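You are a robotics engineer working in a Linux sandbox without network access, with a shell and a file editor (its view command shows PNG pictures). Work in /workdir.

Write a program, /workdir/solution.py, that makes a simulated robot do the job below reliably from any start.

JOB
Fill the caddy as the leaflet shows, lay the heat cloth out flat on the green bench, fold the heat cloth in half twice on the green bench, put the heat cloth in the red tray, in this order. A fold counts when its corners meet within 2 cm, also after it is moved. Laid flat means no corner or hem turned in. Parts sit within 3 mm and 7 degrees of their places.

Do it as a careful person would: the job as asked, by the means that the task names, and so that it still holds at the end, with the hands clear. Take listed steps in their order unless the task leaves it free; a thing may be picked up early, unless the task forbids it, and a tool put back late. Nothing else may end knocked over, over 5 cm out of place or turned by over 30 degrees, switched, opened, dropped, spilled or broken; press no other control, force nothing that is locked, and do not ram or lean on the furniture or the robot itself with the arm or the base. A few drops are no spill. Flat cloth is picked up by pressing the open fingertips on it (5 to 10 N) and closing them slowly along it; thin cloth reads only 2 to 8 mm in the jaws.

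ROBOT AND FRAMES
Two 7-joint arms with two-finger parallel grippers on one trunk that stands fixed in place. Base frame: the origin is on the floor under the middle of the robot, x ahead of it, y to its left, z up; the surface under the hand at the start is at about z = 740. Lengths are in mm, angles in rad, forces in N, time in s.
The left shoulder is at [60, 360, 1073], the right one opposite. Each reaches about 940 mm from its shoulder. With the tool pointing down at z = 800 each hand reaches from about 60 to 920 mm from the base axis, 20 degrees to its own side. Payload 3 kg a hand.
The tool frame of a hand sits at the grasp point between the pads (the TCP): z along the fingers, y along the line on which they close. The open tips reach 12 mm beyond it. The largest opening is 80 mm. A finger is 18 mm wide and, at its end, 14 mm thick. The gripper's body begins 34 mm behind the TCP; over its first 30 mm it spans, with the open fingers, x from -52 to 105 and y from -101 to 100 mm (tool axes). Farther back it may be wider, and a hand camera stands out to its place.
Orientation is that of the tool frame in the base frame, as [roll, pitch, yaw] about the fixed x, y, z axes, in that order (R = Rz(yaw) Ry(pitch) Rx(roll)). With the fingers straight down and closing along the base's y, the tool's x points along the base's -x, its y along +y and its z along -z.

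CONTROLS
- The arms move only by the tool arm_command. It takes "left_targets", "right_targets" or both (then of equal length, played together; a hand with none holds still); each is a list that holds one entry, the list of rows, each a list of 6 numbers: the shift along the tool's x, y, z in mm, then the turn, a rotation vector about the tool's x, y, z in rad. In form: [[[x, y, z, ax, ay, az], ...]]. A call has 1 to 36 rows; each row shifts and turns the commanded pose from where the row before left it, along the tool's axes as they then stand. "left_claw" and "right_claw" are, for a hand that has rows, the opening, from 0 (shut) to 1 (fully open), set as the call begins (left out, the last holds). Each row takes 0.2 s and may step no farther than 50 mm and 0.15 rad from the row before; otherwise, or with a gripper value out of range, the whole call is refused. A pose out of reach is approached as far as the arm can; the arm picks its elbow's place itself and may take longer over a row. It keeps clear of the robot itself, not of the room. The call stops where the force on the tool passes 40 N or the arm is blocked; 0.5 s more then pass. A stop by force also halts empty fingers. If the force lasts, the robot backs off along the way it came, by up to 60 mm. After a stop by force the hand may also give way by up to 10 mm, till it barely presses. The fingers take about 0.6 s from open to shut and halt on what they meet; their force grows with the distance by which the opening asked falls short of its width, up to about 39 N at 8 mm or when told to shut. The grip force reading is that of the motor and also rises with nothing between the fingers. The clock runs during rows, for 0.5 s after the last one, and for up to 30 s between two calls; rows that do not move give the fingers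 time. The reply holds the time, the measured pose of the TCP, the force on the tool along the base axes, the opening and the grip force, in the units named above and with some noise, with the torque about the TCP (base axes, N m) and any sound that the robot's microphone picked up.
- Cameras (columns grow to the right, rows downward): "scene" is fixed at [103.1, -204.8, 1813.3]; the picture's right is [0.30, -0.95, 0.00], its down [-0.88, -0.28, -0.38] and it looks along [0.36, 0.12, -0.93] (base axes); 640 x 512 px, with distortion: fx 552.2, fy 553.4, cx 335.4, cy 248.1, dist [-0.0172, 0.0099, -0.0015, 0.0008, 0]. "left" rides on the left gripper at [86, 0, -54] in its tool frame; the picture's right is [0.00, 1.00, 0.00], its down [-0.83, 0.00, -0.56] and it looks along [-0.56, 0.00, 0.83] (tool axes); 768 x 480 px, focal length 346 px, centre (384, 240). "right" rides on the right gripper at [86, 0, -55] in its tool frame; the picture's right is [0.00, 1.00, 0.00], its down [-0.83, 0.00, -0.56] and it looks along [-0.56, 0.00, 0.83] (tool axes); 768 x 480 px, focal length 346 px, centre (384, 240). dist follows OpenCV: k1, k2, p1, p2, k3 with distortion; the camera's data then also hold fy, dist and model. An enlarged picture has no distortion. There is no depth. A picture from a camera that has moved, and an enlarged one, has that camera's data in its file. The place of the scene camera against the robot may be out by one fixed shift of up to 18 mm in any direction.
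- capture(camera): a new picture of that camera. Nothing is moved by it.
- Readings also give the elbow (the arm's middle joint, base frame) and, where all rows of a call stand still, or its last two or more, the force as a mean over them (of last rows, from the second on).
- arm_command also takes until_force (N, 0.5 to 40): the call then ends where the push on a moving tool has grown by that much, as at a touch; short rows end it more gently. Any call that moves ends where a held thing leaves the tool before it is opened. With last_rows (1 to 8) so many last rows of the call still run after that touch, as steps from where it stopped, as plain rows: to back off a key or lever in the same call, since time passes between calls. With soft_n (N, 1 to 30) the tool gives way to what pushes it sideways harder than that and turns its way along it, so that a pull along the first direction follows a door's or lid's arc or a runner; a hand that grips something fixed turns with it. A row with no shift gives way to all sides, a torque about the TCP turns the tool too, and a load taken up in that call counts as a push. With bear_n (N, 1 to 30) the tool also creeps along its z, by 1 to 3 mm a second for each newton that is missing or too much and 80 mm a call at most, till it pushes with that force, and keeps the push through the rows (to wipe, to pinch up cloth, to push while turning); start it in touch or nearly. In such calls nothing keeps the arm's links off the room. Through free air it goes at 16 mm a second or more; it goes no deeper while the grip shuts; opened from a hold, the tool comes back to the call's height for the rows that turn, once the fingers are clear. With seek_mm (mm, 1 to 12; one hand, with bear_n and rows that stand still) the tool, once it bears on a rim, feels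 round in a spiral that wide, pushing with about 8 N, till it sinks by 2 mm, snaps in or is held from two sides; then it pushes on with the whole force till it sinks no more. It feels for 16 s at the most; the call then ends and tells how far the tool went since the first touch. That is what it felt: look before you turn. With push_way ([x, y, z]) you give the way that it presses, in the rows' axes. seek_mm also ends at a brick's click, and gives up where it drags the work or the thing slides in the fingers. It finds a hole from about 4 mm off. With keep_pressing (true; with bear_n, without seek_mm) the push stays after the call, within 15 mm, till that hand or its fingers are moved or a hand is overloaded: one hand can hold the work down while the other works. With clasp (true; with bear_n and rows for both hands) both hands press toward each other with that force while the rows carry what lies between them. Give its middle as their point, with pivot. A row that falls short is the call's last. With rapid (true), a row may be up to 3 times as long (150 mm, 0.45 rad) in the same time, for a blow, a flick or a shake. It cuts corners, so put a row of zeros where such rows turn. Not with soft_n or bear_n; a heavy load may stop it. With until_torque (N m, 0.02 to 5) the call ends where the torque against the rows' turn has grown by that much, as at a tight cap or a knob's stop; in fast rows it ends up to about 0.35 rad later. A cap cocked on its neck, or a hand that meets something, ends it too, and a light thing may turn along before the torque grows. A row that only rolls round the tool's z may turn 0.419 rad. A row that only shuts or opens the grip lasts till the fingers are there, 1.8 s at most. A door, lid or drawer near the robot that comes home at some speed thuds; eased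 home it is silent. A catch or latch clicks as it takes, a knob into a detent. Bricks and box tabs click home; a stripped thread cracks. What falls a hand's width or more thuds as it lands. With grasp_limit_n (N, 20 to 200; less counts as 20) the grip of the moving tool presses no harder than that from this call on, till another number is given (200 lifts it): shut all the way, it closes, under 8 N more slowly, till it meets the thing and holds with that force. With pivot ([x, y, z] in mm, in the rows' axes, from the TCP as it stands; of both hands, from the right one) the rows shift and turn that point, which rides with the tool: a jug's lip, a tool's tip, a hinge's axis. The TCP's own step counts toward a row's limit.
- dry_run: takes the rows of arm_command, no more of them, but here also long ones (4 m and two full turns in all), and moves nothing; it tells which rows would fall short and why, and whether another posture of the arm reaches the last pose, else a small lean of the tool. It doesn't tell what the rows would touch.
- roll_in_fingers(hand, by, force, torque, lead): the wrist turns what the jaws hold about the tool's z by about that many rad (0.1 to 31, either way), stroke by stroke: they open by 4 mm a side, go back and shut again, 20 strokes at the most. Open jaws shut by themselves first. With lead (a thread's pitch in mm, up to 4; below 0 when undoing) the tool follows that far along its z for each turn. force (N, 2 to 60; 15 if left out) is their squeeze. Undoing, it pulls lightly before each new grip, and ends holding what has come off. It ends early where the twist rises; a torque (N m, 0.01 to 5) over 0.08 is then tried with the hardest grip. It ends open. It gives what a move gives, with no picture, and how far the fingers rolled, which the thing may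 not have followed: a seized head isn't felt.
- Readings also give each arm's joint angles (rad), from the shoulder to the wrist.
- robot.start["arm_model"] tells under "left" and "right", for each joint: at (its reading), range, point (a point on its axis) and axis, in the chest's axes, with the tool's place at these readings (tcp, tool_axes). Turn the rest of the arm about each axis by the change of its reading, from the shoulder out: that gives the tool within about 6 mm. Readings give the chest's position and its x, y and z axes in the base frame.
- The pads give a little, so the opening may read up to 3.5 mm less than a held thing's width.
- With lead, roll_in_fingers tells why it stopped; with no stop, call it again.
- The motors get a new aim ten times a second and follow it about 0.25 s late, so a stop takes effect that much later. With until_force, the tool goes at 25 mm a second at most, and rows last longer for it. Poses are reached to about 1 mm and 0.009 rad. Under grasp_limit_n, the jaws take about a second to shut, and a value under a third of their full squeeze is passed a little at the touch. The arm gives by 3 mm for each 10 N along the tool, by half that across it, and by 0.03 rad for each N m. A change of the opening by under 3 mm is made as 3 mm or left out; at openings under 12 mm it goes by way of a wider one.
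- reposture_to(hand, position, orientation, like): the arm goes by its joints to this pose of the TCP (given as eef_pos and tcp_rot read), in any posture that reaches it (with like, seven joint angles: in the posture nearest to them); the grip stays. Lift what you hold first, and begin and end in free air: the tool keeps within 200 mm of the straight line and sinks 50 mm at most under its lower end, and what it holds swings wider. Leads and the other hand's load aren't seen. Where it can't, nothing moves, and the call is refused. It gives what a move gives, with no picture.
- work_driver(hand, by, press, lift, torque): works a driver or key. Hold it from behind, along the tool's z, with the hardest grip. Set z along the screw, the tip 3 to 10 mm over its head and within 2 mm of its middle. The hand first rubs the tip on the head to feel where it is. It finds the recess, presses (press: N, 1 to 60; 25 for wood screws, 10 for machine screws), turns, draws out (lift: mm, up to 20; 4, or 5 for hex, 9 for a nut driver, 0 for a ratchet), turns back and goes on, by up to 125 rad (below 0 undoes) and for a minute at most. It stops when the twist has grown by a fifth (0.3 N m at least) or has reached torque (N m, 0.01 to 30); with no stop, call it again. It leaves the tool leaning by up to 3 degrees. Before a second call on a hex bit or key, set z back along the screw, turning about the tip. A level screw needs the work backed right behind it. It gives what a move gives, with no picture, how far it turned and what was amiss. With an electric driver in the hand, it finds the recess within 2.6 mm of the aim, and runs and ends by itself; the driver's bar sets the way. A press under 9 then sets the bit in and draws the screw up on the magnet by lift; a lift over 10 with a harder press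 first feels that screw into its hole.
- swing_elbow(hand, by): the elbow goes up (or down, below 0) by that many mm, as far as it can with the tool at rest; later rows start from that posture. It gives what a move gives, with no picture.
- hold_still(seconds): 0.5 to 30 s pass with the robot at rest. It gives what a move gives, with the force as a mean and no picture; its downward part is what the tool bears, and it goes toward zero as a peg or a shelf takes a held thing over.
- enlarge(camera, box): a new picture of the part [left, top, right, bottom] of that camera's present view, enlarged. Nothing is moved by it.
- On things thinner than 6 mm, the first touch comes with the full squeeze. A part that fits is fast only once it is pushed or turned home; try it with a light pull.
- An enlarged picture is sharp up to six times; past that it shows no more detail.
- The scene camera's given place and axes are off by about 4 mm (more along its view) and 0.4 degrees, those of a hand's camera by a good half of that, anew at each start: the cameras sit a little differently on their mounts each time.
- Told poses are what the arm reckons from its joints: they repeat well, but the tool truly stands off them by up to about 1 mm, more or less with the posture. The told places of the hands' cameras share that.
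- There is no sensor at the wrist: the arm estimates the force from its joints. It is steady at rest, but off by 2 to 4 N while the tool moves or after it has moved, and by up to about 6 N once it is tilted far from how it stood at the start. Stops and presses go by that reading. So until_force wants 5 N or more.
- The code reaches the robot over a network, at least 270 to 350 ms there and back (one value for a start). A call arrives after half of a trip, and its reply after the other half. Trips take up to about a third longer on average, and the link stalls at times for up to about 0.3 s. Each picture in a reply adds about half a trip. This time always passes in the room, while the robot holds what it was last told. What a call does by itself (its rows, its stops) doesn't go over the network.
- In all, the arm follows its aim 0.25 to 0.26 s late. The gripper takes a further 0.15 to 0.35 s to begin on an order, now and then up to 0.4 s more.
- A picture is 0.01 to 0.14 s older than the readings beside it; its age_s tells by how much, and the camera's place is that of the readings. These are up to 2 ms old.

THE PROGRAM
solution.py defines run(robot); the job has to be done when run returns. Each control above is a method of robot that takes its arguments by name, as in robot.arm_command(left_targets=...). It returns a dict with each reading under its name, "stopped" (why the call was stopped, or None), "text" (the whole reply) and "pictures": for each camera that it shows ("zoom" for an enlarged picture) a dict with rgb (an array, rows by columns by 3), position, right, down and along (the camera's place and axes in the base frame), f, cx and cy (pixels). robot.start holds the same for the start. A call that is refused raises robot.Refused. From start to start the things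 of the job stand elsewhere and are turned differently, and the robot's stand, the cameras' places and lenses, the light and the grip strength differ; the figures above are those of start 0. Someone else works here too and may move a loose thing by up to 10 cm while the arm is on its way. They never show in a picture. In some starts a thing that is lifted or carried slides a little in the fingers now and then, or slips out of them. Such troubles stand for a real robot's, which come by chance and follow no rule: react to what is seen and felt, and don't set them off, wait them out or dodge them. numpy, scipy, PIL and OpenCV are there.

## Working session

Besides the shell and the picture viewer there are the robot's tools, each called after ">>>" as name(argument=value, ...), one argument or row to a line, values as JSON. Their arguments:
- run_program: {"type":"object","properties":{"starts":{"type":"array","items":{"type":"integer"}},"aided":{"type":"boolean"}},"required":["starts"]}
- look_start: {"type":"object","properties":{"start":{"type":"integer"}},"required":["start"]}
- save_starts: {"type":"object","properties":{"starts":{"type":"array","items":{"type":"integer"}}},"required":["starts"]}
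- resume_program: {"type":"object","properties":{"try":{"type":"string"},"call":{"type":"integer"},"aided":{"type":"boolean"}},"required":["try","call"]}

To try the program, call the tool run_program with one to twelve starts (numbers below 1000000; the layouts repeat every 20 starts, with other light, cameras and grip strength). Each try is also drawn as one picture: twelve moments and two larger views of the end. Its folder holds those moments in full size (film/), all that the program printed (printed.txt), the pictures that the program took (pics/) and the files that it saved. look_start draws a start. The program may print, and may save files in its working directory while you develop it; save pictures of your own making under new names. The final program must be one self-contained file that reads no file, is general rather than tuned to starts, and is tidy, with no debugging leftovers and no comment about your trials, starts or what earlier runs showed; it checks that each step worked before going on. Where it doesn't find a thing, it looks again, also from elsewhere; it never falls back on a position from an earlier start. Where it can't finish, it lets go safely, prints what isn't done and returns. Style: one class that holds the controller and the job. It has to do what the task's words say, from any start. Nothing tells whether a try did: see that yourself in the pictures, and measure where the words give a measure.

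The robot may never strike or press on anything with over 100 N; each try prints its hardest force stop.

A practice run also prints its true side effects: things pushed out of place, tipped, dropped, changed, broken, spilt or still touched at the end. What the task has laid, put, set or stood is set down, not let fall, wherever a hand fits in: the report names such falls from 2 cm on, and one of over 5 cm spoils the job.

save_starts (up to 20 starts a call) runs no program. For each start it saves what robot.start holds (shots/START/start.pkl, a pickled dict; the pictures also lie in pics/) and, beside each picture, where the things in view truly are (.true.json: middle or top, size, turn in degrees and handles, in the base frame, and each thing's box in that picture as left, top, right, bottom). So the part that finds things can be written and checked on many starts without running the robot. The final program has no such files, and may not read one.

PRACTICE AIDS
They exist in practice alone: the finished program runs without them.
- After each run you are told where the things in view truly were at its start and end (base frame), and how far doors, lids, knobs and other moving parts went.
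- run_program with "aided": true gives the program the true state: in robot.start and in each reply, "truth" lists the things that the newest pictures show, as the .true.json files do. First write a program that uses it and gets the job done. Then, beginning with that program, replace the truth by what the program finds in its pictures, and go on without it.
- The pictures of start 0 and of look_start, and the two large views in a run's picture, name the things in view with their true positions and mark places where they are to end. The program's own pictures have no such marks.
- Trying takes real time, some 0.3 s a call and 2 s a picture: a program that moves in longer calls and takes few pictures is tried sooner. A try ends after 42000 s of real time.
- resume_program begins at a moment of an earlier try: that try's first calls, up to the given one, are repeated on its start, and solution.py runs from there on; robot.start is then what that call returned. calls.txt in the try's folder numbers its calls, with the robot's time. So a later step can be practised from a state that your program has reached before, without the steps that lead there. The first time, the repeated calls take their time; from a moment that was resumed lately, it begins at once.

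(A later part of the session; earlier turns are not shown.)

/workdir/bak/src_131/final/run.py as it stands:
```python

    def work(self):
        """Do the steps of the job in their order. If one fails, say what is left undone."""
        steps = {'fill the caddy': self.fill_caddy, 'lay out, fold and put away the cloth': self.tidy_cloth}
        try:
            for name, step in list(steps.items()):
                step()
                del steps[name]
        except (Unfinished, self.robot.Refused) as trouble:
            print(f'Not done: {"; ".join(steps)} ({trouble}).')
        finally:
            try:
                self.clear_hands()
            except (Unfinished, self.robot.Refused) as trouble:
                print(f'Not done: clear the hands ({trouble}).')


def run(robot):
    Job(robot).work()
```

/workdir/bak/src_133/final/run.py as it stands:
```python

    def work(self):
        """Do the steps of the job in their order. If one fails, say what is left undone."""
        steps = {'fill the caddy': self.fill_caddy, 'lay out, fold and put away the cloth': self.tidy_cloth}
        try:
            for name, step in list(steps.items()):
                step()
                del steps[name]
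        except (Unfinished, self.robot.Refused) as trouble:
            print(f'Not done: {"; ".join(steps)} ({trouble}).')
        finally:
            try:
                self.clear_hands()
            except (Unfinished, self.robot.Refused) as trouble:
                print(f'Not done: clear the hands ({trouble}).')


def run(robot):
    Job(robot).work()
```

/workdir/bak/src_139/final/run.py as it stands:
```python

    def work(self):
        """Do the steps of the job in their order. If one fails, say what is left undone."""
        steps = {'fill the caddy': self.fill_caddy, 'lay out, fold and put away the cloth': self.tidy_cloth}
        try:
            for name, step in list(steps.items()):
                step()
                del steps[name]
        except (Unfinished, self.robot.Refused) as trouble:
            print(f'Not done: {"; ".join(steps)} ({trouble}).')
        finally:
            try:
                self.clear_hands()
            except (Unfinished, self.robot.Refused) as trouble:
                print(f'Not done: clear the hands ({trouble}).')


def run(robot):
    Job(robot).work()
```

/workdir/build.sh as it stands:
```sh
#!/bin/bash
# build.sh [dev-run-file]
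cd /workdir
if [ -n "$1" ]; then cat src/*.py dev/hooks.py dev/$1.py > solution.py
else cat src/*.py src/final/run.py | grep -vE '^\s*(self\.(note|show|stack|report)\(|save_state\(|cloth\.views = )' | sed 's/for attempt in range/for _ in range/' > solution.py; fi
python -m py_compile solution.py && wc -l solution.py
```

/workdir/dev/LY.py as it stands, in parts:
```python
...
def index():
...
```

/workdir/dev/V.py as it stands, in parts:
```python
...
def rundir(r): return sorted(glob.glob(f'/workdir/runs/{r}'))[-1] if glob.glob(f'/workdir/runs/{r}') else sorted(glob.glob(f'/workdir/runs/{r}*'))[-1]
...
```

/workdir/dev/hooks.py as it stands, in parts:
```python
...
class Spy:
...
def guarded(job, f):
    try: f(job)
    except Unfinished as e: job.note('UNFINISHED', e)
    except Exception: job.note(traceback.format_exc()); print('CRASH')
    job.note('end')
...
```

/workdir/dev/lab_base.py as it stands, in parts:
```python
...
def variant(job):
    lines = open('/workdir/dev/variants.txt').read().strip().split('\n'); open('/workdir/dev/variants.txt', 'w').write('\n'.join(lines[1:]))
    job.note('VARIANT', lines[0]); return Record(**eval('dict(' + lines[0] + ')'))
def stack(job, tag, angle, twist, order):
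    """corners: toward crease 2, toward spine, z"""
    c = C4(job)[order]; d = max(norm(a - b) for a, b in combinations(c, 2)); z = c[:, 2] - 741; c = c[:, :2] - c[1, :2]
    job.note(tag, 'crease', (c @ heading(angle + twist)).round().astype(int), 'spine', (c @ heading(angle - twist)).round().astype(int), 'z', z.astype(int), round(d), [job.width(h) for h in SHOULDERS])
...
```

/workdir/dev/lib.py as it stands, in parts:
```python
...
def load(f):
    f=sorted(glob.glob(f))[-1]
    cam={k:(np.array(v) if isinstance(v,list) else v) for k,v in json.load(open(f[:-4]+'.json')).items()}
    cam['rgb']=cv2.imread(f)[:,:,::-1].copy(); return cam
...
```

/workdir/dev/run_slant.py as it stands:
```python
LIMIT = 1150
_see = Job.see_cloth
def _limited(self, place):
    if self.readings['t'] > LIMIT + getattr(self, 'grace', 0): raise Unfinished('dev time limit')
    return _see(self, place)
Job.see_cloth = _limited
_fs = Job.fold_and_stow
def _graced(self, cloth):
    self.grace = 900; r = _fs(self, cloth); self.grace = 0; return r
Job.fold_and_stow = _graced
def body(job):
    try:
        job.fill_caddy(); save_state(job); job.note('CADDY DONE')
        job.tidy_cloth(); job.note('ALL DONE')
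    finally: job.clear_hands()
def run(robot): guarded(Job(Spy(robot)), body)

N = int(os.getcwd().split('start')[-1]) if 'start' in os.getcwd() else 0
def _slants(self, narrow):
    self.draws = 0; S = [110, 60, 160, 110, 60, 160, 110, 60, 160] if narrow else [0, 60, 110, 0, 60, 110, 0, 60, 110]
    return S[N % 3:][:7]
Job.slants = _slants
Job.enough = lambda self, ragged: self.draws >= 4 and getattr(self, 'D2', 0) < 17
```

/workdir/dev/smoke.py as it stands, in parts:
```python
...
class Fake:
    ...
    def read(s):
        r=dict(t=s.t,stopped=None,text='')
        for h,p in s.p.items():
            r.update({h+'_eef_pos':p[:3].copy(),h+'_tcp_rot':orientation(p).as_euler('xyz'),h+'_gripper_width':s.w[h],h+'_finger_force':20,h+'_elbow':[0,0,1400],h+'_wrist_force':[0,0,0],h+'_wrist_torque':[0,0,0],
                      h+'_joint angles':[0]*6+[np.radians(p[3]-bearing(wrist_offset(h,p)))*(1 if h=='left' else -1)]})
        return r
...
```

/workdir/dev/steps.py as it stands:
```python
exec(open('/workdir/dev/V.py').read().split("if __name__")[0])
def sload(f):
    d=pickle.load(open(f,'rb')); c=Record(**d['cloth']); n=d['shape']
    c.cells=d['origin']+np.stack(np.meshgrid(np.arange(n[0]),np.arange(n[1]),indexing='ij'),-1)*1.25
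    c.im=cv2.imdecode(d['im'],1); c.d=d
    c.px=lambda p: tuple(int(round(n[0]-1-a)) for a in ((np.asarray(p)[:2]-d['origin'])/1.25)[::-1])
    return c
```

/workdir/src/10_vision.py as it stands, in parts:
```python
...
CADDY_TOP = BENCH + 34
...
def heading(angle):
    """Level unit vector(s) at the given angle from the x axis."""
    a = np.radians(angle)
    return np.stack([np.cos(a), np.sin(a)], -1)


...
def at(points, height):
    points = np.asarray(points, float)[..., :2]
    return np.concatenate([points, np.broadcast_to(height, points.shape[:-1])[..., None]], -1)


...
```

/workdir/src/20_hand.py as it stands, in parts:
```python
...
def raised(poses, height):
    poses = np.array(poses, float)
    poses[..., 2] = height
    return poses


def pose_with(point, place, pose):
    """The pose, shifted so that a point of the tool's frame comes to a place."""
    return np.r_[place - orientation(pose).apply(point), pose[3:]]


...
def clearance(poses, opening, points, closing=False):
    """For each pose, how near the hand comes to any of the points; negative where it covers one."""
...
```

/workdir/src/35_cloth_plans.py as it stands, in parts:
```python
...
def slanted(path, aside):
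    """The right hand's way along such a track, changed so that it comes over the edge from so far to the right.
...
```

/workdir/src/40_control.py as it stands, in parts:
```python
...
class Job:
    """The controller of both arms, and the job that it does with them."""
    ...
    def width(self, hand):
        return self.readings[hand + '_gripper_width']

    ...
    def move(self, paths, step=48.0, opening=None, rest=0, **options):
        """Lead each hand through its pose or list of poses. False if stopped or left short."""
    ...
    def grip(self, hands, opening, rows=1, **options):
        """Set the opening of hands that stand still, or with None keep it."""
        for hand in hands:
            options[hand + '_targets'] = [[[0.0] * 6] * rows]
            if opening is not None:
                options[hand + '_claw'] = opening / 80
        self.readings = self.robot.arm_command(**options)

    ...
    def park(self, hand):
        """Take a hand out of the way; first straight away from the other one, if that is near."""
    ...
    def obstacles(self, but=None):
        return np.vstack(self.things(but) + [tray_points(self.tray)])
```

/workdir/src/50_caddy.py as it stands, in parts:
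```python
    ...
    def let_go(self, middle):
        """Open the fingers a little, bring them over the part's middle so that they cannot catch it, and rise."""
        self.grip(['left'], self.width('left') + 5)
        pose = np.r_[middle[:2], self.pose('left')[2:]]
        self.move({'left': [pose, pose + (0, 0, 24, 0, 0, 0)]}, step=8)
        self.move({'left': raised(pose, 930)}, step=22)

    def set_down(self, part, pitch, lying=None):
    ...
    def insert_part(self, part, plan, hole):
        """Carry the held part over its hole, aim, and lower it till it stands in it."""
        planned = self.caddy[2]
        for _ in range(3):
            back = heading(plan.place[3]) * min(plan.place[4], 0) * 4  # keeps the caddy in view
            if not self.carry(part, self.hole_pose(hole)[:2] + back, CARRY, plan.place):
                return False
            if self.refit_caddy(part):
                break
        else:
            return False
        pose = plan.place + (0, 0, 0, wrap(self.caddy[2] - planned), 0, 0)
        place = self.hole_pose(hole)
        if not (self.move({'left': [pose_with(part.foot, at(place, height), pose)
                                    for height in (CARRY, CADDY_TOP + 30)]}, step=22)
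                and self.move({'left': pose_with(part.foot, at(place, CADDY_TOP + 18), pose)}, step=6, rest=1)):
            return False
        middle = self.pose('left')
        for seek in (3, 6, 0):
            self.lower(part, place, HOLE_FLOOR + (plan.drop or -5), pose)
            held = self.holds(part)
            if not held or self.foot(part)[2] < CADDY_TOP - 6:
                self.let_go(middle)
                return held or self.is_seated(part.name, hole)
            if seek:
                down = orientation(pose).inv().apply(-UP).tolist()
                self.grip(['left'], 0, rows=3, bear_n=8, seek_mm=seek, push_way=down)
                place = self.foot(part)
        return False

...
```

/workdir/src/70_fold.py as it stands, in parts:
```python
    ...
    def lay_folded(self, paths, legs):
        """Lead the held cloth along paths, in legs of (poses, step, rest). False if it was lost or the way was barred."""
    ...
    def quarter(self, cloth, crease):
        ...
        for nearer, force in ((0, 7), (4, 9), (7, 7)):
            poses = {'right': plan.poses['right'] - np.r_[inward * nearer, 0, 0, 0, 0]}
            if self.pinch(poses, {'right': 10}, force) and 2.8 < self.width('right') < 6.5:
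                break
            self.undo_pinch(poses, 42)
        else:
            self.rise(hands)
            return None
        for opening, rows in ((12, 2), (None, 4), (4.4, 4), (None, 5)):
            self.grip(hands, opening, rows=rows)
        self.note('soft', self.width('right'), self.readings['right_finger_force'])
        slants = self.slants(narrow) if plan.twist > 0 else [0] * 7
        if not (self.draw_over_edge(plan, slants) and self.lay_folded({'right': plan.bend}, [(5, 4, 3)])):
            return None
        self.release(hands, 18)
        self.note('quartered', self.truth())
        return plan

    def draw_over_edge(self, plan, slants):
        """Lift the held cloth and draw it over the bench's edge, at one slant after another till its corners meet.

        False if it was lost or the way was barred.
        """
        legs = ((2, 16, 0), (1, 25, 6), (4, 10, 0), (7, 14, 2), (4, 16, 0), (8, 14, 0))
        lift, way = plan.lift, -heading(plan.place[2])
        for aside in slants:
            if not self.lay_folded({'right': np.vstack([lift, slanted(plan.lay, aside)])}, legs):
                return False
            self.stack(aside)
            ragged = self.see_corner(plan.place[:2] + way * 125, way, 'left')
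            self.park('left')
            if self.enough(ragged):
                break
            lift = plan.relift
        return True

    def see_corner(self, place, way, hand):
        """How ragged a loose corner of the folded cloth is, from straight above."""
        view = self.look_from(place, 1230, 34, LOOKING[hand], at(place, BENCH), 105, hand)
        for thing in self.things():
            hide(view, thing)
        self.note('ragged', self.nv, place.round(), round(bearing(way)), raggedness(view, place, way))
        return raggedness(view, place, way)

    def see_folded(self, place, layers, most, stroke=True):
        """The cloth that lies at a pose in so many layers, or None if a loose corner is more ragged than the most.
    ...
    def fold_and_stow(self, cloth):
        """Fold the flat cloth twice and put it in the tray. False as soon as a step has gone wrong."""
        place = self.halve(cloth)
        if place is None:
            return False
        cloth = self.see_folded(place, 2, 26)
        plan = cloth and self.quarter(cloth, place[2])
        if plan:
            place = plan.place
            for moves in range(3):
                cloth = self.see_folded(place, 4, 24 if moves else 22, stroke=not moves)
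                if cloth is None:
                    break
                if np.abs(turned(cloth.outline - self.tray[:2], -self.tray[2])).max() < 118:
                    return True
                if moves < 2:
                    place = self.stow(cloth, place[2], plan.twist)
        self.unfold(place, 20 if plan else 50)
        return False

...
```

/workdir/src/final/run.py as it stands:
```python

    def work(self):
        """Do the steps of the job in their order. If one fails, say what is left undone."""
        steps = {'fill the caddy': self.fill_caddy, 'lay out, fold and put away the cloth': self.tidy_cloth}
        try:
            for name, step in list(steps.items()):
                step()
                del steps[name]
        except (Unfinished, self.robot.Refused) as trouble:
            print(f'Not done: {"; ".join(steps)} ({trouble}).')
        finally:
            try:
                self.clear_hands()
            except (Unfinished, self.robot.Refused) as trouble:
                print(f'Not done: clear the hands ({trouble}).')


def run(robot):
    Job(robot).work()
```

View /workdir/v/m.png

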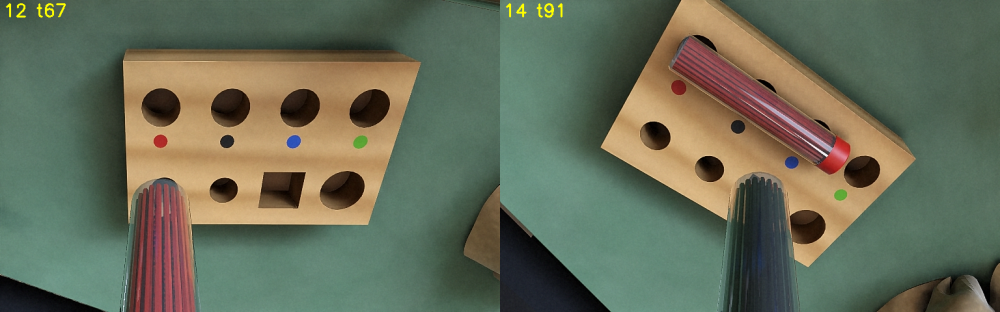

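```bash
cd /workdir; grep -nE '^ *(3[0-9]|4[0-5]) ' runs/140_start287/calls.txt | cut -c1-200; head -3 runs/140_start287/calls.txt | cut -c1-200; sed -n 28,46p runs/140_start287/calls.txt | cut -c1-200; cat > /tmp/a.py <<'E'
import sys; sys.path.insert(0,'/workdir/dev')
from V import *
r='140_start287'
for n in range(11,16):
    d=pickle.load(open(f'{rundir(r)}/views/{n:03d}.pkl','rb'))
    print(n,round(d['t']),d['pose'].round(),d['width'],[{k:v for k,v in t.items() if k!='box'} for t in (d['truth'] or []) if 'red' in t['name'] and 'tray' not in t['name']])
E
python /tmp/a.py | cut -c1-500
```

```text
30:30 63.4 s arm_command
31:31 66.8 s arm_command
32:32 67.2 s enlarge
33:33 69.4 s arm_command
34:34 71.1 s arm_command
35:35 74.1 s arm_command
36:36 75.8 s arm_command
37:37 77.5 s arm_command
38:38 79.2 s arm_command
39:39 80.1 s dry_run
40:40 82.9 s arm_command
41:41 83.3 s enlarge
42:42 84.7 s arm_command
43:43 86.6 s arm_command
44:44 88.0 s arm_command
45:45 91.3 s arm_command
1 1.2 s hold_still
2 1.6 s capture
3 2.2 s capture
28 60.2 s arm_command
29 62.1 s arm_command
30 63.4 s arm_command
31 66.8 s arm_command
32 67.2 s enlarge
33 69.4 s arm_command
34 71.1 s arm_command
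35 74.1 s arm_command
36 75.8 s arm_command
37 77.5 s arm_command
38 79.2 s arm_command
39 80.1 s dry_run
40 82.9 s arm_command
41 83.3 s enlarge
42 84.7 s arm_command
43 86.6 s arm_command
44 88.0 s arm_command
45 91.3 s arm_command
46 91.6 s enlarge
11 59 [ 593.  288.  918. -155.    0.    0.] 35.9 [{'name': 'red stringer tube', 'centre': [593.0, 285.0, 797.0], 'size': [22.0, 22.0, 114.0], 'yaw': -114.0, 'tilt': 0, 'foot_top_z': [740.0, 854.0]}]
12 67 [ 421.  231.  979. -154.    0.    0.] 22.1 [{'name': 'red stringer tube', 'centre': [421.0, 230.0, 947.0], 'size': [22.0, 22.0, 114.0], 'yaw': -113.0, 'tilt': 1, 'foot_top_z': [890.0, 1004.0]}]
13 83 [ 555.  114.  918. -120.    0.   -0.] 36.0 [{'name': 'red stringer tube', 'centre': [443.0, 188.0, 785.0], 'size': [22.0, 22.0, 114.0], 'yaw': -153.0, 'tilt': 90, 'foot_top_z': [769.0, 801.0]}]
14 91 [ 441.  193.  981. -119.    0.   -0.] 21.6 [{'name': 'red stringer tube', 'centre': [443.0, 188.0, 785.0], 'size': [22.0, 22.0, 114.0], 'yaw': -153.0, 'tilt': 90, 'foot_top_z': [769.0, 801.0]}]
15 154 [ 491.  -21. 1135.   -0.   34.   -0.] 79.8 [{'name': 'red stringer tube', 'centre': [443.0, 188.0, 785.0], 'size': [22.0, 22.0, 114.0], 'yaw': -153.0, 'tilt': 90, 'foot_top_z': [769.0, 800.0]}]
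```

```bash
cd /workdir; cat > dev/run_x.py <<'E'
def body(job):
    def st(tag):
        T = job.robot.capture(camera='left').get('truth')
        print(tag, job.pose('left').round(1), job.width('left'), job.readings['left_finger_force'], job.readings['stopped'], [(t['centre'], t['tilt']) for t in T if t['name'].startswith('red str')])
    st('start')
    middle = job.pose('left')
    job.grip(['left'], job.width('left') + 5); st('open')
    pose = job.pose('left')
    job.move({'left': [pose, pose + (0, 0, 24, 0, 0, 0)]}, step=8); st('up')
    job.move({'left': raised(pose, 930)}, step=22); st('top')
def run(robot):
    print(robot.start['left_gripper_width'], robot.start['left_eef_pos'], robot.start['text'][-300:])
    guarded(Job(Spy(robot)), body)
E
./build.sh run_x
```

```text
2437 solution.py
```

>>> resume_program(
  try="140_start287",
  call=38,
  aided=true,
)

```text
start 287: the program ran to its end; ended at 88 s after 10 calls; force stops 0; side effects: none; picture: runs/141_start287/film.png
truly, at the start (base frame, mm): wooden caddy middle [425.0, 160.0, 757.0], turned -64.0 degrees; green stringer tube middle [485.0, 374.0, 797.0], turned -62.0 degrees; red stringer tube middle [593.0, 285.0, 797.0], turned -114.0 degrees; blue stringer tube middle [574.0, 229.0, 797.0], turned -60.0 degrees; black stringer tube middle [553.0, 113.0, 797.0], turned -92.0 degrees; short candle middle [424.0, 359.0, 779.0], turned -79.0 degrees; short candle middle [279.0, 314.0, 779.0], turned -125.0 degrees; candle block middle [618.0, 75.0, 765.0], turned 82.0 degrees; glue bottle middle [507.0, 304.0, 784.0], turned 15.0 degrees; heat cloth middle [498.0, -114.0, 763.0], its own corners [[503.0, -33.0, 741.0], [423.0, -134.0, 741.0], [492.0, -257.0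, 741.0], [569.0, -38.0, 741.0]], 26% lying open; green bench top [570.0, -57.0, 740.0], turned 90.0 degrees; kit tray top [440.0, -435.0, 744.0], turned -90.0 degrees; leaflet middle [774.0, 292.0, 873.0], turned -85.0 degrees; red tray middle [440.0, -435.0, 755.0], turned -90.0 degrees
truly, at the end (base frame, mm): wooden caddy middle [425.0, 160.0, 757.0], turned -64.0 degrees; red stringer tube middle [443.0, 188.0, 785.0], turned -153.0 degrees; blue stringer tube middle [574.0, 229.0, 797.0], turned -60.0 degrees; black stringer tube middle [553.0, 113.0, 797.0], turned -92.0 degrees; short candle middle [424.0, 359.0, 779.0], turned -79.0 degrees; short candle middle [279.0, 314.0, 779.0], turned -125.0 degrees; candle block middle [618.0, 75.0, 765.0], turned 82.0 degrees; glue bottle middle [507.0, 304.0, 784.0], turned 15.0 degrees; heat cloth middle [498.0, -114.0, 763.0], its own corners [[503.0, -33.0, 741.0], [423.0, -134.0, 741.0], [492.0, -257.0, 741.0], [569.0, -38.0, 741.0]], 26% lying open; kit tray top [440.0, -435.0, 744.0], turned -90.0 degrees; red tray middle [440.0, -435.0, 755.0], turned -90.0 degrees; leaflet middle [774.0, 292.0, 873.0], turned -85.0 degrees
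27.0 [421.0, 230.5, 930.6] t_finger_force: 0.0
right_joint angles: [0.134, -0.674, -0.098, 2.67, -0.063, 1.141, -0.267]
right_elbow: [-70.9, -386.0, 1370.9]
left joints allow a turn about the tool's z of: [2.094, -4.538]
chest position: [-0.1, 0.1, 1073.0]
chest axes: [[1.0, 0.0, -0.0001], [0.0, 1.0, 0.0], [0.0001, 0.0, 1.0]]
start [ 421.1  230.5  930.3 -154.    -0.1    0. ] 27.0 0.0 None [([443.0, 188.0, 785.0], 90)]
open [ 421.1  230.4  930.4 -154.    -0.1    0. ] 31.9 0.2 None [([443.0, 188.0, 785.0], 90)]
up [ 421.7  230.5  953.8 -154.    -0.1    0. ] 31.9 0.0 None [([443.0, 188.0, 785.0], 90)]
top [ 420.3  229.8  929.9 -154.    -0.2    0. ] 31.9 0.1 None [([443.0, 188.0, 785.0], 90)]
```

>>> resume_program(
  try="140_start287",
  call=35,
  aided=true,
)

```text
start 287: the program ran to its end; ended at 84 s after 10 calls; force stops 0; side effects: none; picture: runs/142_start287/film.png
truly, at the start (base frame, mm): wooden caddy middle [425.0, 160.0, 757.0], turned -64.0 degrees; green stringer tube middle [485.0, 374.0, 797.0], turned -62.0 degrees; red stringer tube middle [593.0, 285.0, 797.0], turned -114.0 degrees; blue stringer tube middle [574.0, 229.0, 797.0], turned -60.0 degrees; black stringer tube middle [553.0, 113.0, 797.0], turned -92.0 degrees; short candle middle [424.0, 359.0, 779.0], turned -79.0 degrees; short candle middle [279.0, 314.0, 779.0], turned -125.0 degrees; candle block middle [618.0, 75.0, 765.0], turned 82.0 degrees; glue bottle middle [507.0, 304.0, 784.0], turned 15.0 degrees; heat cloth middle [498.0, -114.0, 763.0], its own corners [[503.0, -33.0, 741.0], [423.0, -134.0, 741.0], [492.0, -257.0, 741.0], [569.0, -38.0, 741.0]], 26% lying open; green bench top [570.0, -57.0, 740.0], turned 90.0 degrees; kit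 tray top [440.0, -435.0, 744.0], turned -90.0 degrees; leaflet middle [774.0, 292.0, 873.0], turned -85.0 degrees; red tray middle [440.0, -435.0, 755.0], turned -90.0 degrees
truly, at the end (base frame, mm): wooden caddy middle [425.0, 160.0, 757.0], turned -64.0 degrees; red stringer tube middle [422.0, 230.0, 805.0], turned -113.0 degrees; blue stringer tube middle [574.0, 229.0, 797.0], turned -60.0 degrees; black stringer tube middle [553.0, 113.0, 797.0], turned -92.0 degrees; short candle middle [424.0, 359.0, 779.0], turned -79.0 degrees; short candle middle [279.0, 314.0, 779.0], turned -125.0 degrees; candle block middle [618.0, 75.0, 765.0], turned 82.0 degrees; glue bottle middle [507.0, 304.0, 784.0], turned 15.0 degrees; heat cloth middle [498.0, -114.0, 763.0], its own corners [[503.0, -33.0, 741.0], [423.0, -134.0, 741.0], [492.0, -257.0, 741.0], [569.0, -38.0, 741.0]], 26% lying open; kit tray top [440.0, -435.0, 744.0], turned -90.0 degrees; red tray middle [440.0, -435.0, 755.0], turned -90.0 degrees; leaflet middle [774.0, 292.0, 873.0], turned -85.0 degrees
22.1 [422.2, 229.7, 837.3] about the tool's z of: [1.222, -4.538]
chest position: [-0.2, 0.1, 1073.0]
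chest axes: [[1.0, 0.0, 0.0], [0.0, 1.0, 0.0], [0.0, 0.0, 1.0]]
stopped in row 10 (left hand): the force on the tool changed by as much as was asked; the commanded pose now lies on the row's line, as far along as the tool got
start [ 422.3  229.7  837.3 -154.    -0.1    0. ] 22.1 44.1 None [([422.0, 230.0, 805.0], 0)]
open [ 422.3  229.7  837.3 -154.    -0.1    0. ] 27.0 0.2 None [([422.0, 230.0, 805.0], 0)]
up [ 421.8  230.5  860.8 -154.    -0.1    0. ] 27.0 0.0 None [([422.0, 230.0, 805.0], 0)]
top [ 421.9  229.7  930.5 -154.    -0.1    0. ] 27.0 0.1 None [([422.0, 230.0, 805.0], 0)]
```

>>> resume_program(
  try="140_start287",
  call=37,
  aided=true,
)

```text
start 287: the program ran to its end; ended at 87 s after 10 calls; force stops 0; side effects: none; picture: runs/143_start287/film.png
truly, at the start (base frame, mm): wooden caddy middle [425.0, 160.0, 757.0], turned -64.0 degrees; green stringer tube middle [485.0, 374.0, 797.0], turned -62.0 degrees; red stringer tube middle [593.0, 285.0, 797.0], turned -114.0 degrees; blue stringer tube middle [574.0, 229.0, 797.0], turned -60.0 degrees; black stringer tube middle [553.0, 113.0, 797.0], turned -92.0 degrees; short candle middle [424.0, 359.0, 779.0], turned -79.0 degrees; short candle middle [279.0, 314.0, 779.0], turned -125.0 degrees; candle block middle [618.0, 75.0, 765.0], turned 82.0 degrees; glue bottle middle [507.0, 304.0, 784.0], turned 15.0 degrees; heat cloth middle [498.0, -114.0, 763.0], its own corners [[503.0, -33.0, 741.0], [423.0, -134.0, 741.0], [492.0, -257.0, 741.0], [569.0, -38.0, 741.0]], 26% lying open; green bench top [570.0, -57.0, 740.0], turned 90.0 degrees; kit tray top [440.0, -435.0, 744.0], turned -90.0 degrees; leaflet middle [774.0, 292.0, 873.0], turned -85.0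 degrees; red tray middle [440.0, -435.0, 755.0], turned -90.0 degrees
truly, at the end (base frame, mm): wooden caddy middle [425.0, 160.0, 757.0], turned -64.0 degrees; red stringer tube middle [423.0, 229.0, 805.0], turned -109.0 degrees; blue stringer tube middle [574.0, 229.0, 797.0], turned -60.0 degrees; black stringer tube middle [553.0, 113.0, 797.0], turned -92.0 degrees; short candle middle [424.0, 359.0, 779.0], turned -79.0 degrees; short candle middle [279.0, 314.0, 779.0], turned -125.0 degrees; candle block middle [618.0, 75.0, 765.0], turned 82.0 degrees; glue bottle middle [507.0, 304.0, 784.0], turned 15.0 degrees; heat cloth middle [498.0, -114.0, 763.0], its own corners [[503.0, -33.0, 741.0], [423.0, -134.0, 741.0], [492.0, -257.0, 741.0], [569.0, -38.0, 741.0]], 26% lying open; kit tray top [440.0, -435.0, 744.0], turned -90.0 degrees; red tray middle [440.0, -435.0, 755.0], turned -90.0 degrees; leaflet middle [774.0, 292.0, 873.0], turned -85.0 degrees
27.0 [421.1, 232.1, 861.0] t_finger_force: 0.0
right_joint angles: [0.134, -0.674, -0.098, 2.67, -0.063, 1.141, -0.267]
right_elbow: [-70.9, -386.0, 1370.9]
left joints allow a turn about the tool's z of: [1.222, -4.363]
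chest position: [-0.2, 0.1, 1073.0]
chest axes: [[1.0, 0.0, 0.0], [0.0, 1.0, 0.0001], [0.0, -0.0001, 1.0]]
start [ 421.1  231.9  861.  -154.    -0.1    0. ] 27.0 0.0 None [([422.0, 229.0, 805.0], 1)]
open [ 421.1  231.8  861.  -154.    -0.1    0. ] 31.9 0.1 None [([423.0, 229.0, 805.0], 0)]
up [ 421.9  231.5  885.3 -154.    -0.1    0. ] 31.9 0.1 None [([423.0, 229.0, 805.0], 0)]
top [ 420.4  232.1  930.2 -154.    -0.1    0. ] 31.9 0.0 None [([423.0, 229.0, 805.0], 0)]
```

```bash
cd /workdir; cat dev/S2.sh; sed -n 150,234p src/30_cloth_vision.py
```

```text
#!/bin/bash
# S2.sh RUN : one compact line per start
for d in /workdir/runs/$1_start*; do python - $d <<'P'
import sys,re
L=open(sys.argv[1]+'/log.txt').read().split('\n'); o=[]
for l in L:
    m=re.match(r'\[(\d+)\] (\S+) ?(.*)',l)
    if not m: continue
    t,k,r=m.groups()
    if k=='CADDY': o.append(f'C{t}')
    elif k=='ATTEMPT': o.append(f'|{t}:')
    elif k=='kinds': o.append('h'+''.join(x[0] for x in re.findall(r"'(corner|hem)'",r)))
    elif k=='rubbed': o.append('r')
    elif k=='cloth' and ')' in r:
        s=float(re.findall(r'([\d.]+)\)\)$',r)[0]) if re.findall(r'([\d.]+)\)\)$',r) else 0
        if 0.6<s<0.9 or (s<=0.6 and not(0.49<s<0.56 or 0.24<s<0.29)): o.append(f'{s:.1f}'[1:])
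    elif k=='FOLDED': o.append(('H' if r.startswith('330') else 'Q')+('+' if 'True' in r else '-')+(re.findall(r'(\d+)\]\)$',r) or ['?'])[0])
    elif k=='move' and 'passed its limit' in r: o.append('!'+re.search(r'at (\d+) N',r)[1]+'N')
    elif k=='move' and 'ELBOW' not in r: o.append('!slip' if 'left the tool' in r else '!stop')
    elif k=='ALL': o.append(f'DONE{t}')
    elif k=='UNFINISHED': o.append('UNF '+r)
    elif k=='Traceback': o.append('CRASH')
print(sys.argv[1].split('start')[-1],' '.join(o))
P
done
    index = (ways @ heading(direction)).argmin()
    return middles[index], ways[index]


def flaw_at(cloth, place, way, lack):
    """What is amiss at a place on the outline: how much cloth is lacking there, and how far it stands up.

    It is a tent if it also stands up well inside the hem's proper line, and a curl otherwise.
    """
    edge, behind = (height_near(cloth, place - way * depth, 6, 50) for depth in (6, max(25 - lack, 10)))
    thickness = height_near(cloth, place - way * 8, 20)
    height, tent = min(max(edge, behind), 2 * thickness + 3), behind > 8 and thickness > 6.5
    high = cloth.mask & (norm(cloth.cells - place) < 36) & (cloth.heights > 0.75 * height)
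    if tent and high.any():
        place = place + across(way) * ((cloth.cells[high].mean(0) - place) @ across(way))
    return Record(place=place, way=way, lack=lack, height=height, tent=tent, thickness=thickness)


def find_flaws(cloth):
    """Where the cloth falls short of a full square or stands up, worst first.

    Of two opposite hems that may be the cause of a lack, the one that is turned in is the thicker.
    """
    tree, (corners, tips, ways) = KDTree(cloth.outline), find_corners(cloth)
    ends = np.where(norm(tips - corners)[:, None] > 9, corners, tips)
    sides = np.roll(ends, -1, 0) - ends
    lacks = np.maximum(CLOTH - 2 - norm(sides), 0)
    shares = np.linspace(0.1, 0.9, 17)[:, None]
    flaws = []
    for index, (corner, end, side) in enumerate(zip(corners, ends, sides)):
        outward = -across(unit(side))
        hem = end + side * shares + outward * np.interp(shares, (0, 1), lacks[[index - 1, index - 3]])
        for points, way, (most, highest) in ((corner[None], ways[index], (9, 8.5)), (hem, outward, (10, 14))):
            depths, nearest = tree.query(points)
            depths *= value_at(cloth, cloth.mask, points) < 0.5
            found = [flaw_at(cloth, place, unit(point - place + 10 * way) if depth else way, depth)
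                     for point, place, depth in zip(points, cloth.outline[nearest], depths)]
            sizes = np.array([max(flaw.lack / most, flaw.height / highest) for flaw in found])
            weights = np.cumsum(sizes ** 3 * (sizes > 1))
            if weights[-1]:
                flaws.append(found[np.searchsorted(weights, weights[-1] / 2)])
    flaws = [flaw for flaw in flaws if flaw.thickness > 4.5 or not any(
        flaw.way @ other.way < -0.95 and other.thickness >= flaw.thickness + 2 for other in flaws)]
    return sorted(flaws, key=lambda flaw: -max(flaw.lack, flaw.height) * min(flaw.thickness + 1, 8))


def side_lengths(corners):
    return norm(np.roll(corners, -1, 0) - corners)


def is_flat(cloth):
    """Whether the cloth is a full square, with straight hems and sharp corners."""
    corners, tips, _ = find_corners(cloth)
    hems = np.linspace(corners, np.roll(corners, -1, 0), 40)
    return (side_lengths(corners).min() > CLOTH - 9 and side_lengths(tips).min() > CLOTH - 13
            and KDTree(cloth.outline).query(hems)[0].max() < 8)


def is_oblong(cloth, length):
    """Whether the cloth is a rectangle of half its width and a length."""
    corners, tips, _ = find_corners(cloth)
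    excess = np.sort(side_lengths(corners)) - np.repeat((CLOTH / 2, length), 2)
    return -8 < excess.min() and excess.max() < 16 and norm(tips - corners).max() < 40


def loose_corners(cloth, crease):
    """The tip and the way out of each corner of a folded cloth that lies opposite the direction of the crease."""
    return [(tip, way) for _, tip, way in zip(*find_corners(cloth)) if way @ heading(crease) < -0.4]


def raggedness(view, place, way):
    """How blunt and how notched a loose corner is, which lies near a place and points along a way.

    It is about as much as the layers are shifted on each other.
    """
    cells = grid(place - 100, place + 100, 0.5)
    mask = largest(opened(blend([view], 'cloth', at(cells, BENCH + 4))[0] > 0.5, 2))
    if mask.mean() < 0.02:
        return np.inf
    outline = outline_of(mask, cells, 1.0)
    outline = outline - outline[(outline @ way).argmax()]
    near = np.float32(outline[norm(outline) < 55])
    notch = -gap(cv2.convexHull(near)[:, 0], near).min()
    frames = (turned(near, turn - bearing(way)) for turn in range(20, 71))
    return min(points.max(0).sum() - points.sum(1).max() for points in frames) + 2 * notch
```

```bash
cd /workdir; cat dev/ed.py; cp -r src bak/src_143; cat > /tmp/e.py <<'E'
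import sys; sys.path.insert(0,'/workdir/dev')
from ed import *
def sub(f,a,b):
    s=open(f).read(); assert s.count(a)==1,(f,a,s.count(a)); open(f,'w').write(s.replace(a,b))
F='/workdir/src/70_fold.py'
sub(F,'''        for opening, rows in ((12, 2), (None, 4), (4.4, 4), (None, 5)):
            self.grip(hands, opening, rows=rows)
        self.note('soft', self.width('right'), self.readings['right_finger_force'])
        slants = self.slants(narrow) if plan.twist > 0 else [0] * 7
        if not (self.draw_over_edge(plan, slants) and self.lay_folded({'right': plan.bend}, [(5, 4, 3)])):
''','''        slant = 160 if narrow and plan.twist > 0 else 0
        if not (self.draw_over_edge(plan, slant) and self.lay_folded({'right': plan.bend}, [(5, 4, 3)])):
''')
s=open(F).read()
a=s.index('    def draw_over_edge'); b=s.index('    def see_corner')
s=s[:a]+'''    def hang_loosely(self, lift):
        """Lift the cloth in a light grip, so that its layers settle on each other, then hold it fast again."""
        for opening, rows in ((12, 2), (None, 4), (4.4, 4), (None, 5)):
            self.grip(['right'], opening, rows=rows)
        self.note('soft', self.width('right'), self.readings['right_finger_force'])
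        lifted = self.lay_folded({'right': lift}, [(2, 16, 5)])
        self.note('hung', self.width('right'), self.readings['right_finger_force'])
        if lifted:
            self.grip(['right'], 0, rows=3)
        self.note('fast', self.width('right'), self.readings['right_finger_force'])
        return lifted

    def draw_over_edge(self, plan, slant):
        """Lift the held cloth and draw it over the bench's edge; a second time if its corners do not meet.

        False if it was lost or the way was barred.
        """
        legs = ((1, 25, 6), (4, 10, 0), (7, 14, 2), (4, 16, 0), (8, 14, 0))
        way = -heading(plan.place[2])
        for lift, loose in zip((plan.lift, plan.relift, plan.relift), self.variant()):
            lifted = self.hang_loosely(lift) if loose else self.lay_folded({'right': lift}, [(2, 16, 0)])
            if not (lifted and self.lay_folded({'right': slanted(plan.lay, slant)}, legs)):
                return False
            self.stack((slant, loose))
            ragged = self.see_corner(plan.place[:2] + way * 125, way, 'left')
            self.park('left')
            if self.enough(ragged):
                break
        return True

'''+s[b:]
open(F,'w').write(s)
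sub(F,"cloth = self.see_folded(place, 2, 26)","cloth = self.see_folded(place, 2, 26, stroke=False)")
C='/workdir/src/50_caddy.py'
sub(C,'''        """Open the fingers a little, bring them over the part's middle so that they cannot catch it, and rise."""
        self.grip(['left'], self.width('left') + 5)
        pose = np.r_[middle[:2], self.pose('left')[2:]]
        self.move({'left': [pose, pose + (0, 0, 24, 0, 0, 0)]}, step=8)
        self.move({'left': raised(pose, 930)}, step=22)
''','''        """Let a part go and rise over its middle, with the fingers as wide as its neighbours allow."""
        pose, width, points = np.r_[middle[:2], self.pose('left')[2:]], self.width('left'), self.obstacles()
        for rise in (0, 16):
            opening = width + next((more for more in (16, 12, 8) if clearance(
                pose + (0, 0, rise, 0, 0, 0), width + more, points[points[:, 2] > CADDY_TOP])[0] > 1.5), 5)
            if opening > self.width('left') + 3.5:
                self.grip(['left'], opening)
            self.move({'left': pose + np.outer((rise, rise + 16), (0, 0, 1, 0, 0, 0))}, step=6)
        self.move({'left': raised(pose, 930)}, step=22)
''')
sub(C,'''        middle = self.pose('left')
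        for seek''','''        middle = pose_with(part.foot, at(place, CADDY_TOP), pose)
        for seek''')
E
python /tmp/e.py
cat > dev/run_var.py <<'E'

N = int(os.getcwd().split('start')[-1]) if 'start' in os.getcwd() else 0
def _variant(self):
    self.nvar = getattr(self, 'nvar', 0) + 1
    return [(0, 1, 0), (1, 0, 1)][(N // 20 + self.nvar) % 2]
Job.variant = _variant
Job.enough = lambda self, ragged: ragged < 14 and getattr(self, 'D2', 0) < 15
E
sed -n '/^LIMIT/,$p' dev/run_slant.py >> dev/run_var.py; ./build.sh run_var; cat dev/smoke.py | head -50
```

```text
def edit(p, *pairs):
    p='/workdir/'+(p if '/' in p else 'src/'+p); s=open(p).read()
    for a,b in pairs:
        assert s.count(a)==1,(p,a,s.count(a)); s=s.replace(a,b)
    open(p,'w').write(s)
def between(p, a, b, new):
    p='/workdir/'+(p if '/' in p else 'src/'+p); s=open(p).read(); i=s.index(a); j=s.index(b,i+1) if b else len(s)
    open(p,'w').write(s[:i]+new+s[j:])
2467 solution.py
import os,subprocess; subprocess.run(['/workdir/build.sh',os.environ.get('B','run_all')]); os.makedirs('/tmp/smoke',exist_ok=True); os.chdir('/tmp/smoke'); open('log.txt','w')
exec(open('/workdir/dev/steps.py').read()); exec(open('/workdir/solution.py').read())
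PARKED={'left': tool_pose((400, 330), 1080, -40), 'right': tool_pose((400, -350), 1080, 20)}
class Fake:
    Refused=KeyError; start={}
    def __init__(s): s.p={h:PARKED[h].copy() for h in PARKED}; s.w={h:80 for h in PARKED}; s.t=0
    def read(s):
        r=dict(t=s.t,stopped=None,text='')
        for h,p in s.p.items():
            r.update({h+'_eef_pos':p[:3].copy(),h+'_tcp_rot':orientation(p).as_euler('xyz'),h+'_gripper_width':s.w[h],h+'_finger_force':20,h+'_elbow':[0,0,1400],h+'_wrist_force':[0,0,0],h+'_wrist_torque':[0,0,0],
                      h+'_joint angles':[0]*6+[np.radians(p[3]-bearing(wrist_offset(h,p)))*(1 if h=='left' else -1)]})
        return r
    def arm_command(s,**k):
        for h in s.p:
            rows=k.get(h+'_targets',[[]])[0]; assert len(rows)<=36
            for r in rows:
                r=np.array(r); assert norm(r[:3])<=50 and norm(r[3:])<=0.15,r
                R=orientation(s.p[h]); e=(R*Rotation.from_rotvec(r[3:])*DOWN.inv()).as_euler('ZYX',degrees=True); e[0]=s.p[h][3]+wrap(e[0]-s.p[h][3]); s.p[h]=np.r_[s.p[h][:3]+R.apply(r[:3]),e]
            if h+'_claw' in k: s.w[h]=max(k[h+'_claw']*80,6)
            s.t+=0.2*len(rows)
        return s.read()
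    def dry_run(s,**k): return dict(text='every row is in reach')
def fake_job(run):
    job=Job.__new__(Job); job.robot=Fake(); job.readings=job.robot.read(); job.parking=PARKED; job.nv=0; job.avoided=[]; job.look=lambda *a: None; vars(job).update(pickle.load(open(f'/workdir/runs/{run}/state.pkl','rb'))); return job
def rect(pose,a,b):
    cells=grid(np.array(pose[:2])-260,np.array(pose[:2])+260,1.25); mask=gap(box(pose,(-a/2,-b/2),(a/2,b/2)),cells)<0
    return Record(cells=cells,mask=mask,heights=np.float32(mask*1.5),outline=outline_of(mask,cells),centre=np.array(pose[:2]),share=a*b/330**2)
Job.show=lambda s,c,p,t='': s.note(t,p and {h:q.round() for h,q in p.poses.items()})
def _cloth_w(s, **k):
    r=_ac(s, **k)
    for h in s.p:
        if s.w[h]==6: s.w[h]=4.8
    return s.read()
_ac=Fake.arm_command; Fake.arm_command=_cloth_w
if __name__=='__main__':
  for run in sys.argv[1:]:
    job=fake_job(run); t=time.time(); job.loose=[]; job.tray=np.array(job.tray if job.tray_home is None else job.tray_home); job.tray_home=job.tray.copy(); job.truth=lambda: None
    _st=Job.slide_tray; asides=[]
    def slide(a):
        asides.append(round(a)); job.see_tray=lambda: setattr(job,'tray',job.tray_home-(0,a,0)); _st(job,a)
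    job.slide_tray=slide; job.make_room()
    c=rect(job.square,330,330); c.outline=c.outline+0.03*(c.outline-c.centre)[:,::-1]*(1,0)
    job.see_cloth=lambda p: c; job.see_corner=lambda *a: 30; job.released=[]
    h=job.halve(c); q=job.quarter(rect(h,165,330),h[2])
    ok=q and job.stow(rect(np.r_[q.place[:2],q.place[2]+45],165,165),q.place[2],q.twist); job.slide_tray(0)
    print(run[4:],job.tray.round(),'sq',job.square,'half',h.round(),'q',q and (q.place.round(),int(q.twist),*[(a[0],int(p[4]),q.paths[a][2][:2].round(),round(q.cost)) for a,p in q.poses.items()]),q and (ok-job.tray).round(),asides,round(time.time()-t,1))
    if os.environ.get('Q'): continue
    job.make_room(); job.note=lambda *a: None; t=time.time()
    c=rect(job.square,330,305); c.share=.93; res=[]
    job.show=lambda c,p,t='': res.append((t,p and len(p.poses),p and round(p.cost)))
```

```bash
cd /workdir; B=run_var Q=1 python dev/smoke.py $(cat dev/layout_runs.txt | tr ' ' '\n' | head -2); ./build.sh run_var
```

```text
2467 solution.py
start240 [ 437. -486.    0.] sq [ 490. -190.   20.] half [510. -70.  18.] q (array([ 519., -225.,  -70.]), 45, ('r', -11, array([220., -79.]), -186)) [  -6.   -4. -134.] [90, 0, 0] 3.4
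start221 [ 542. -435.    0.] sq [530.  20.   0.] half [490. -70. 178.] q (array([ 589., -174.,  -70.]), 45, ('r', -22, array([260., -30.]), -171)) [  -5.   -5. -135.] [90, 0, 0] 3.3
2467 solution.py
```

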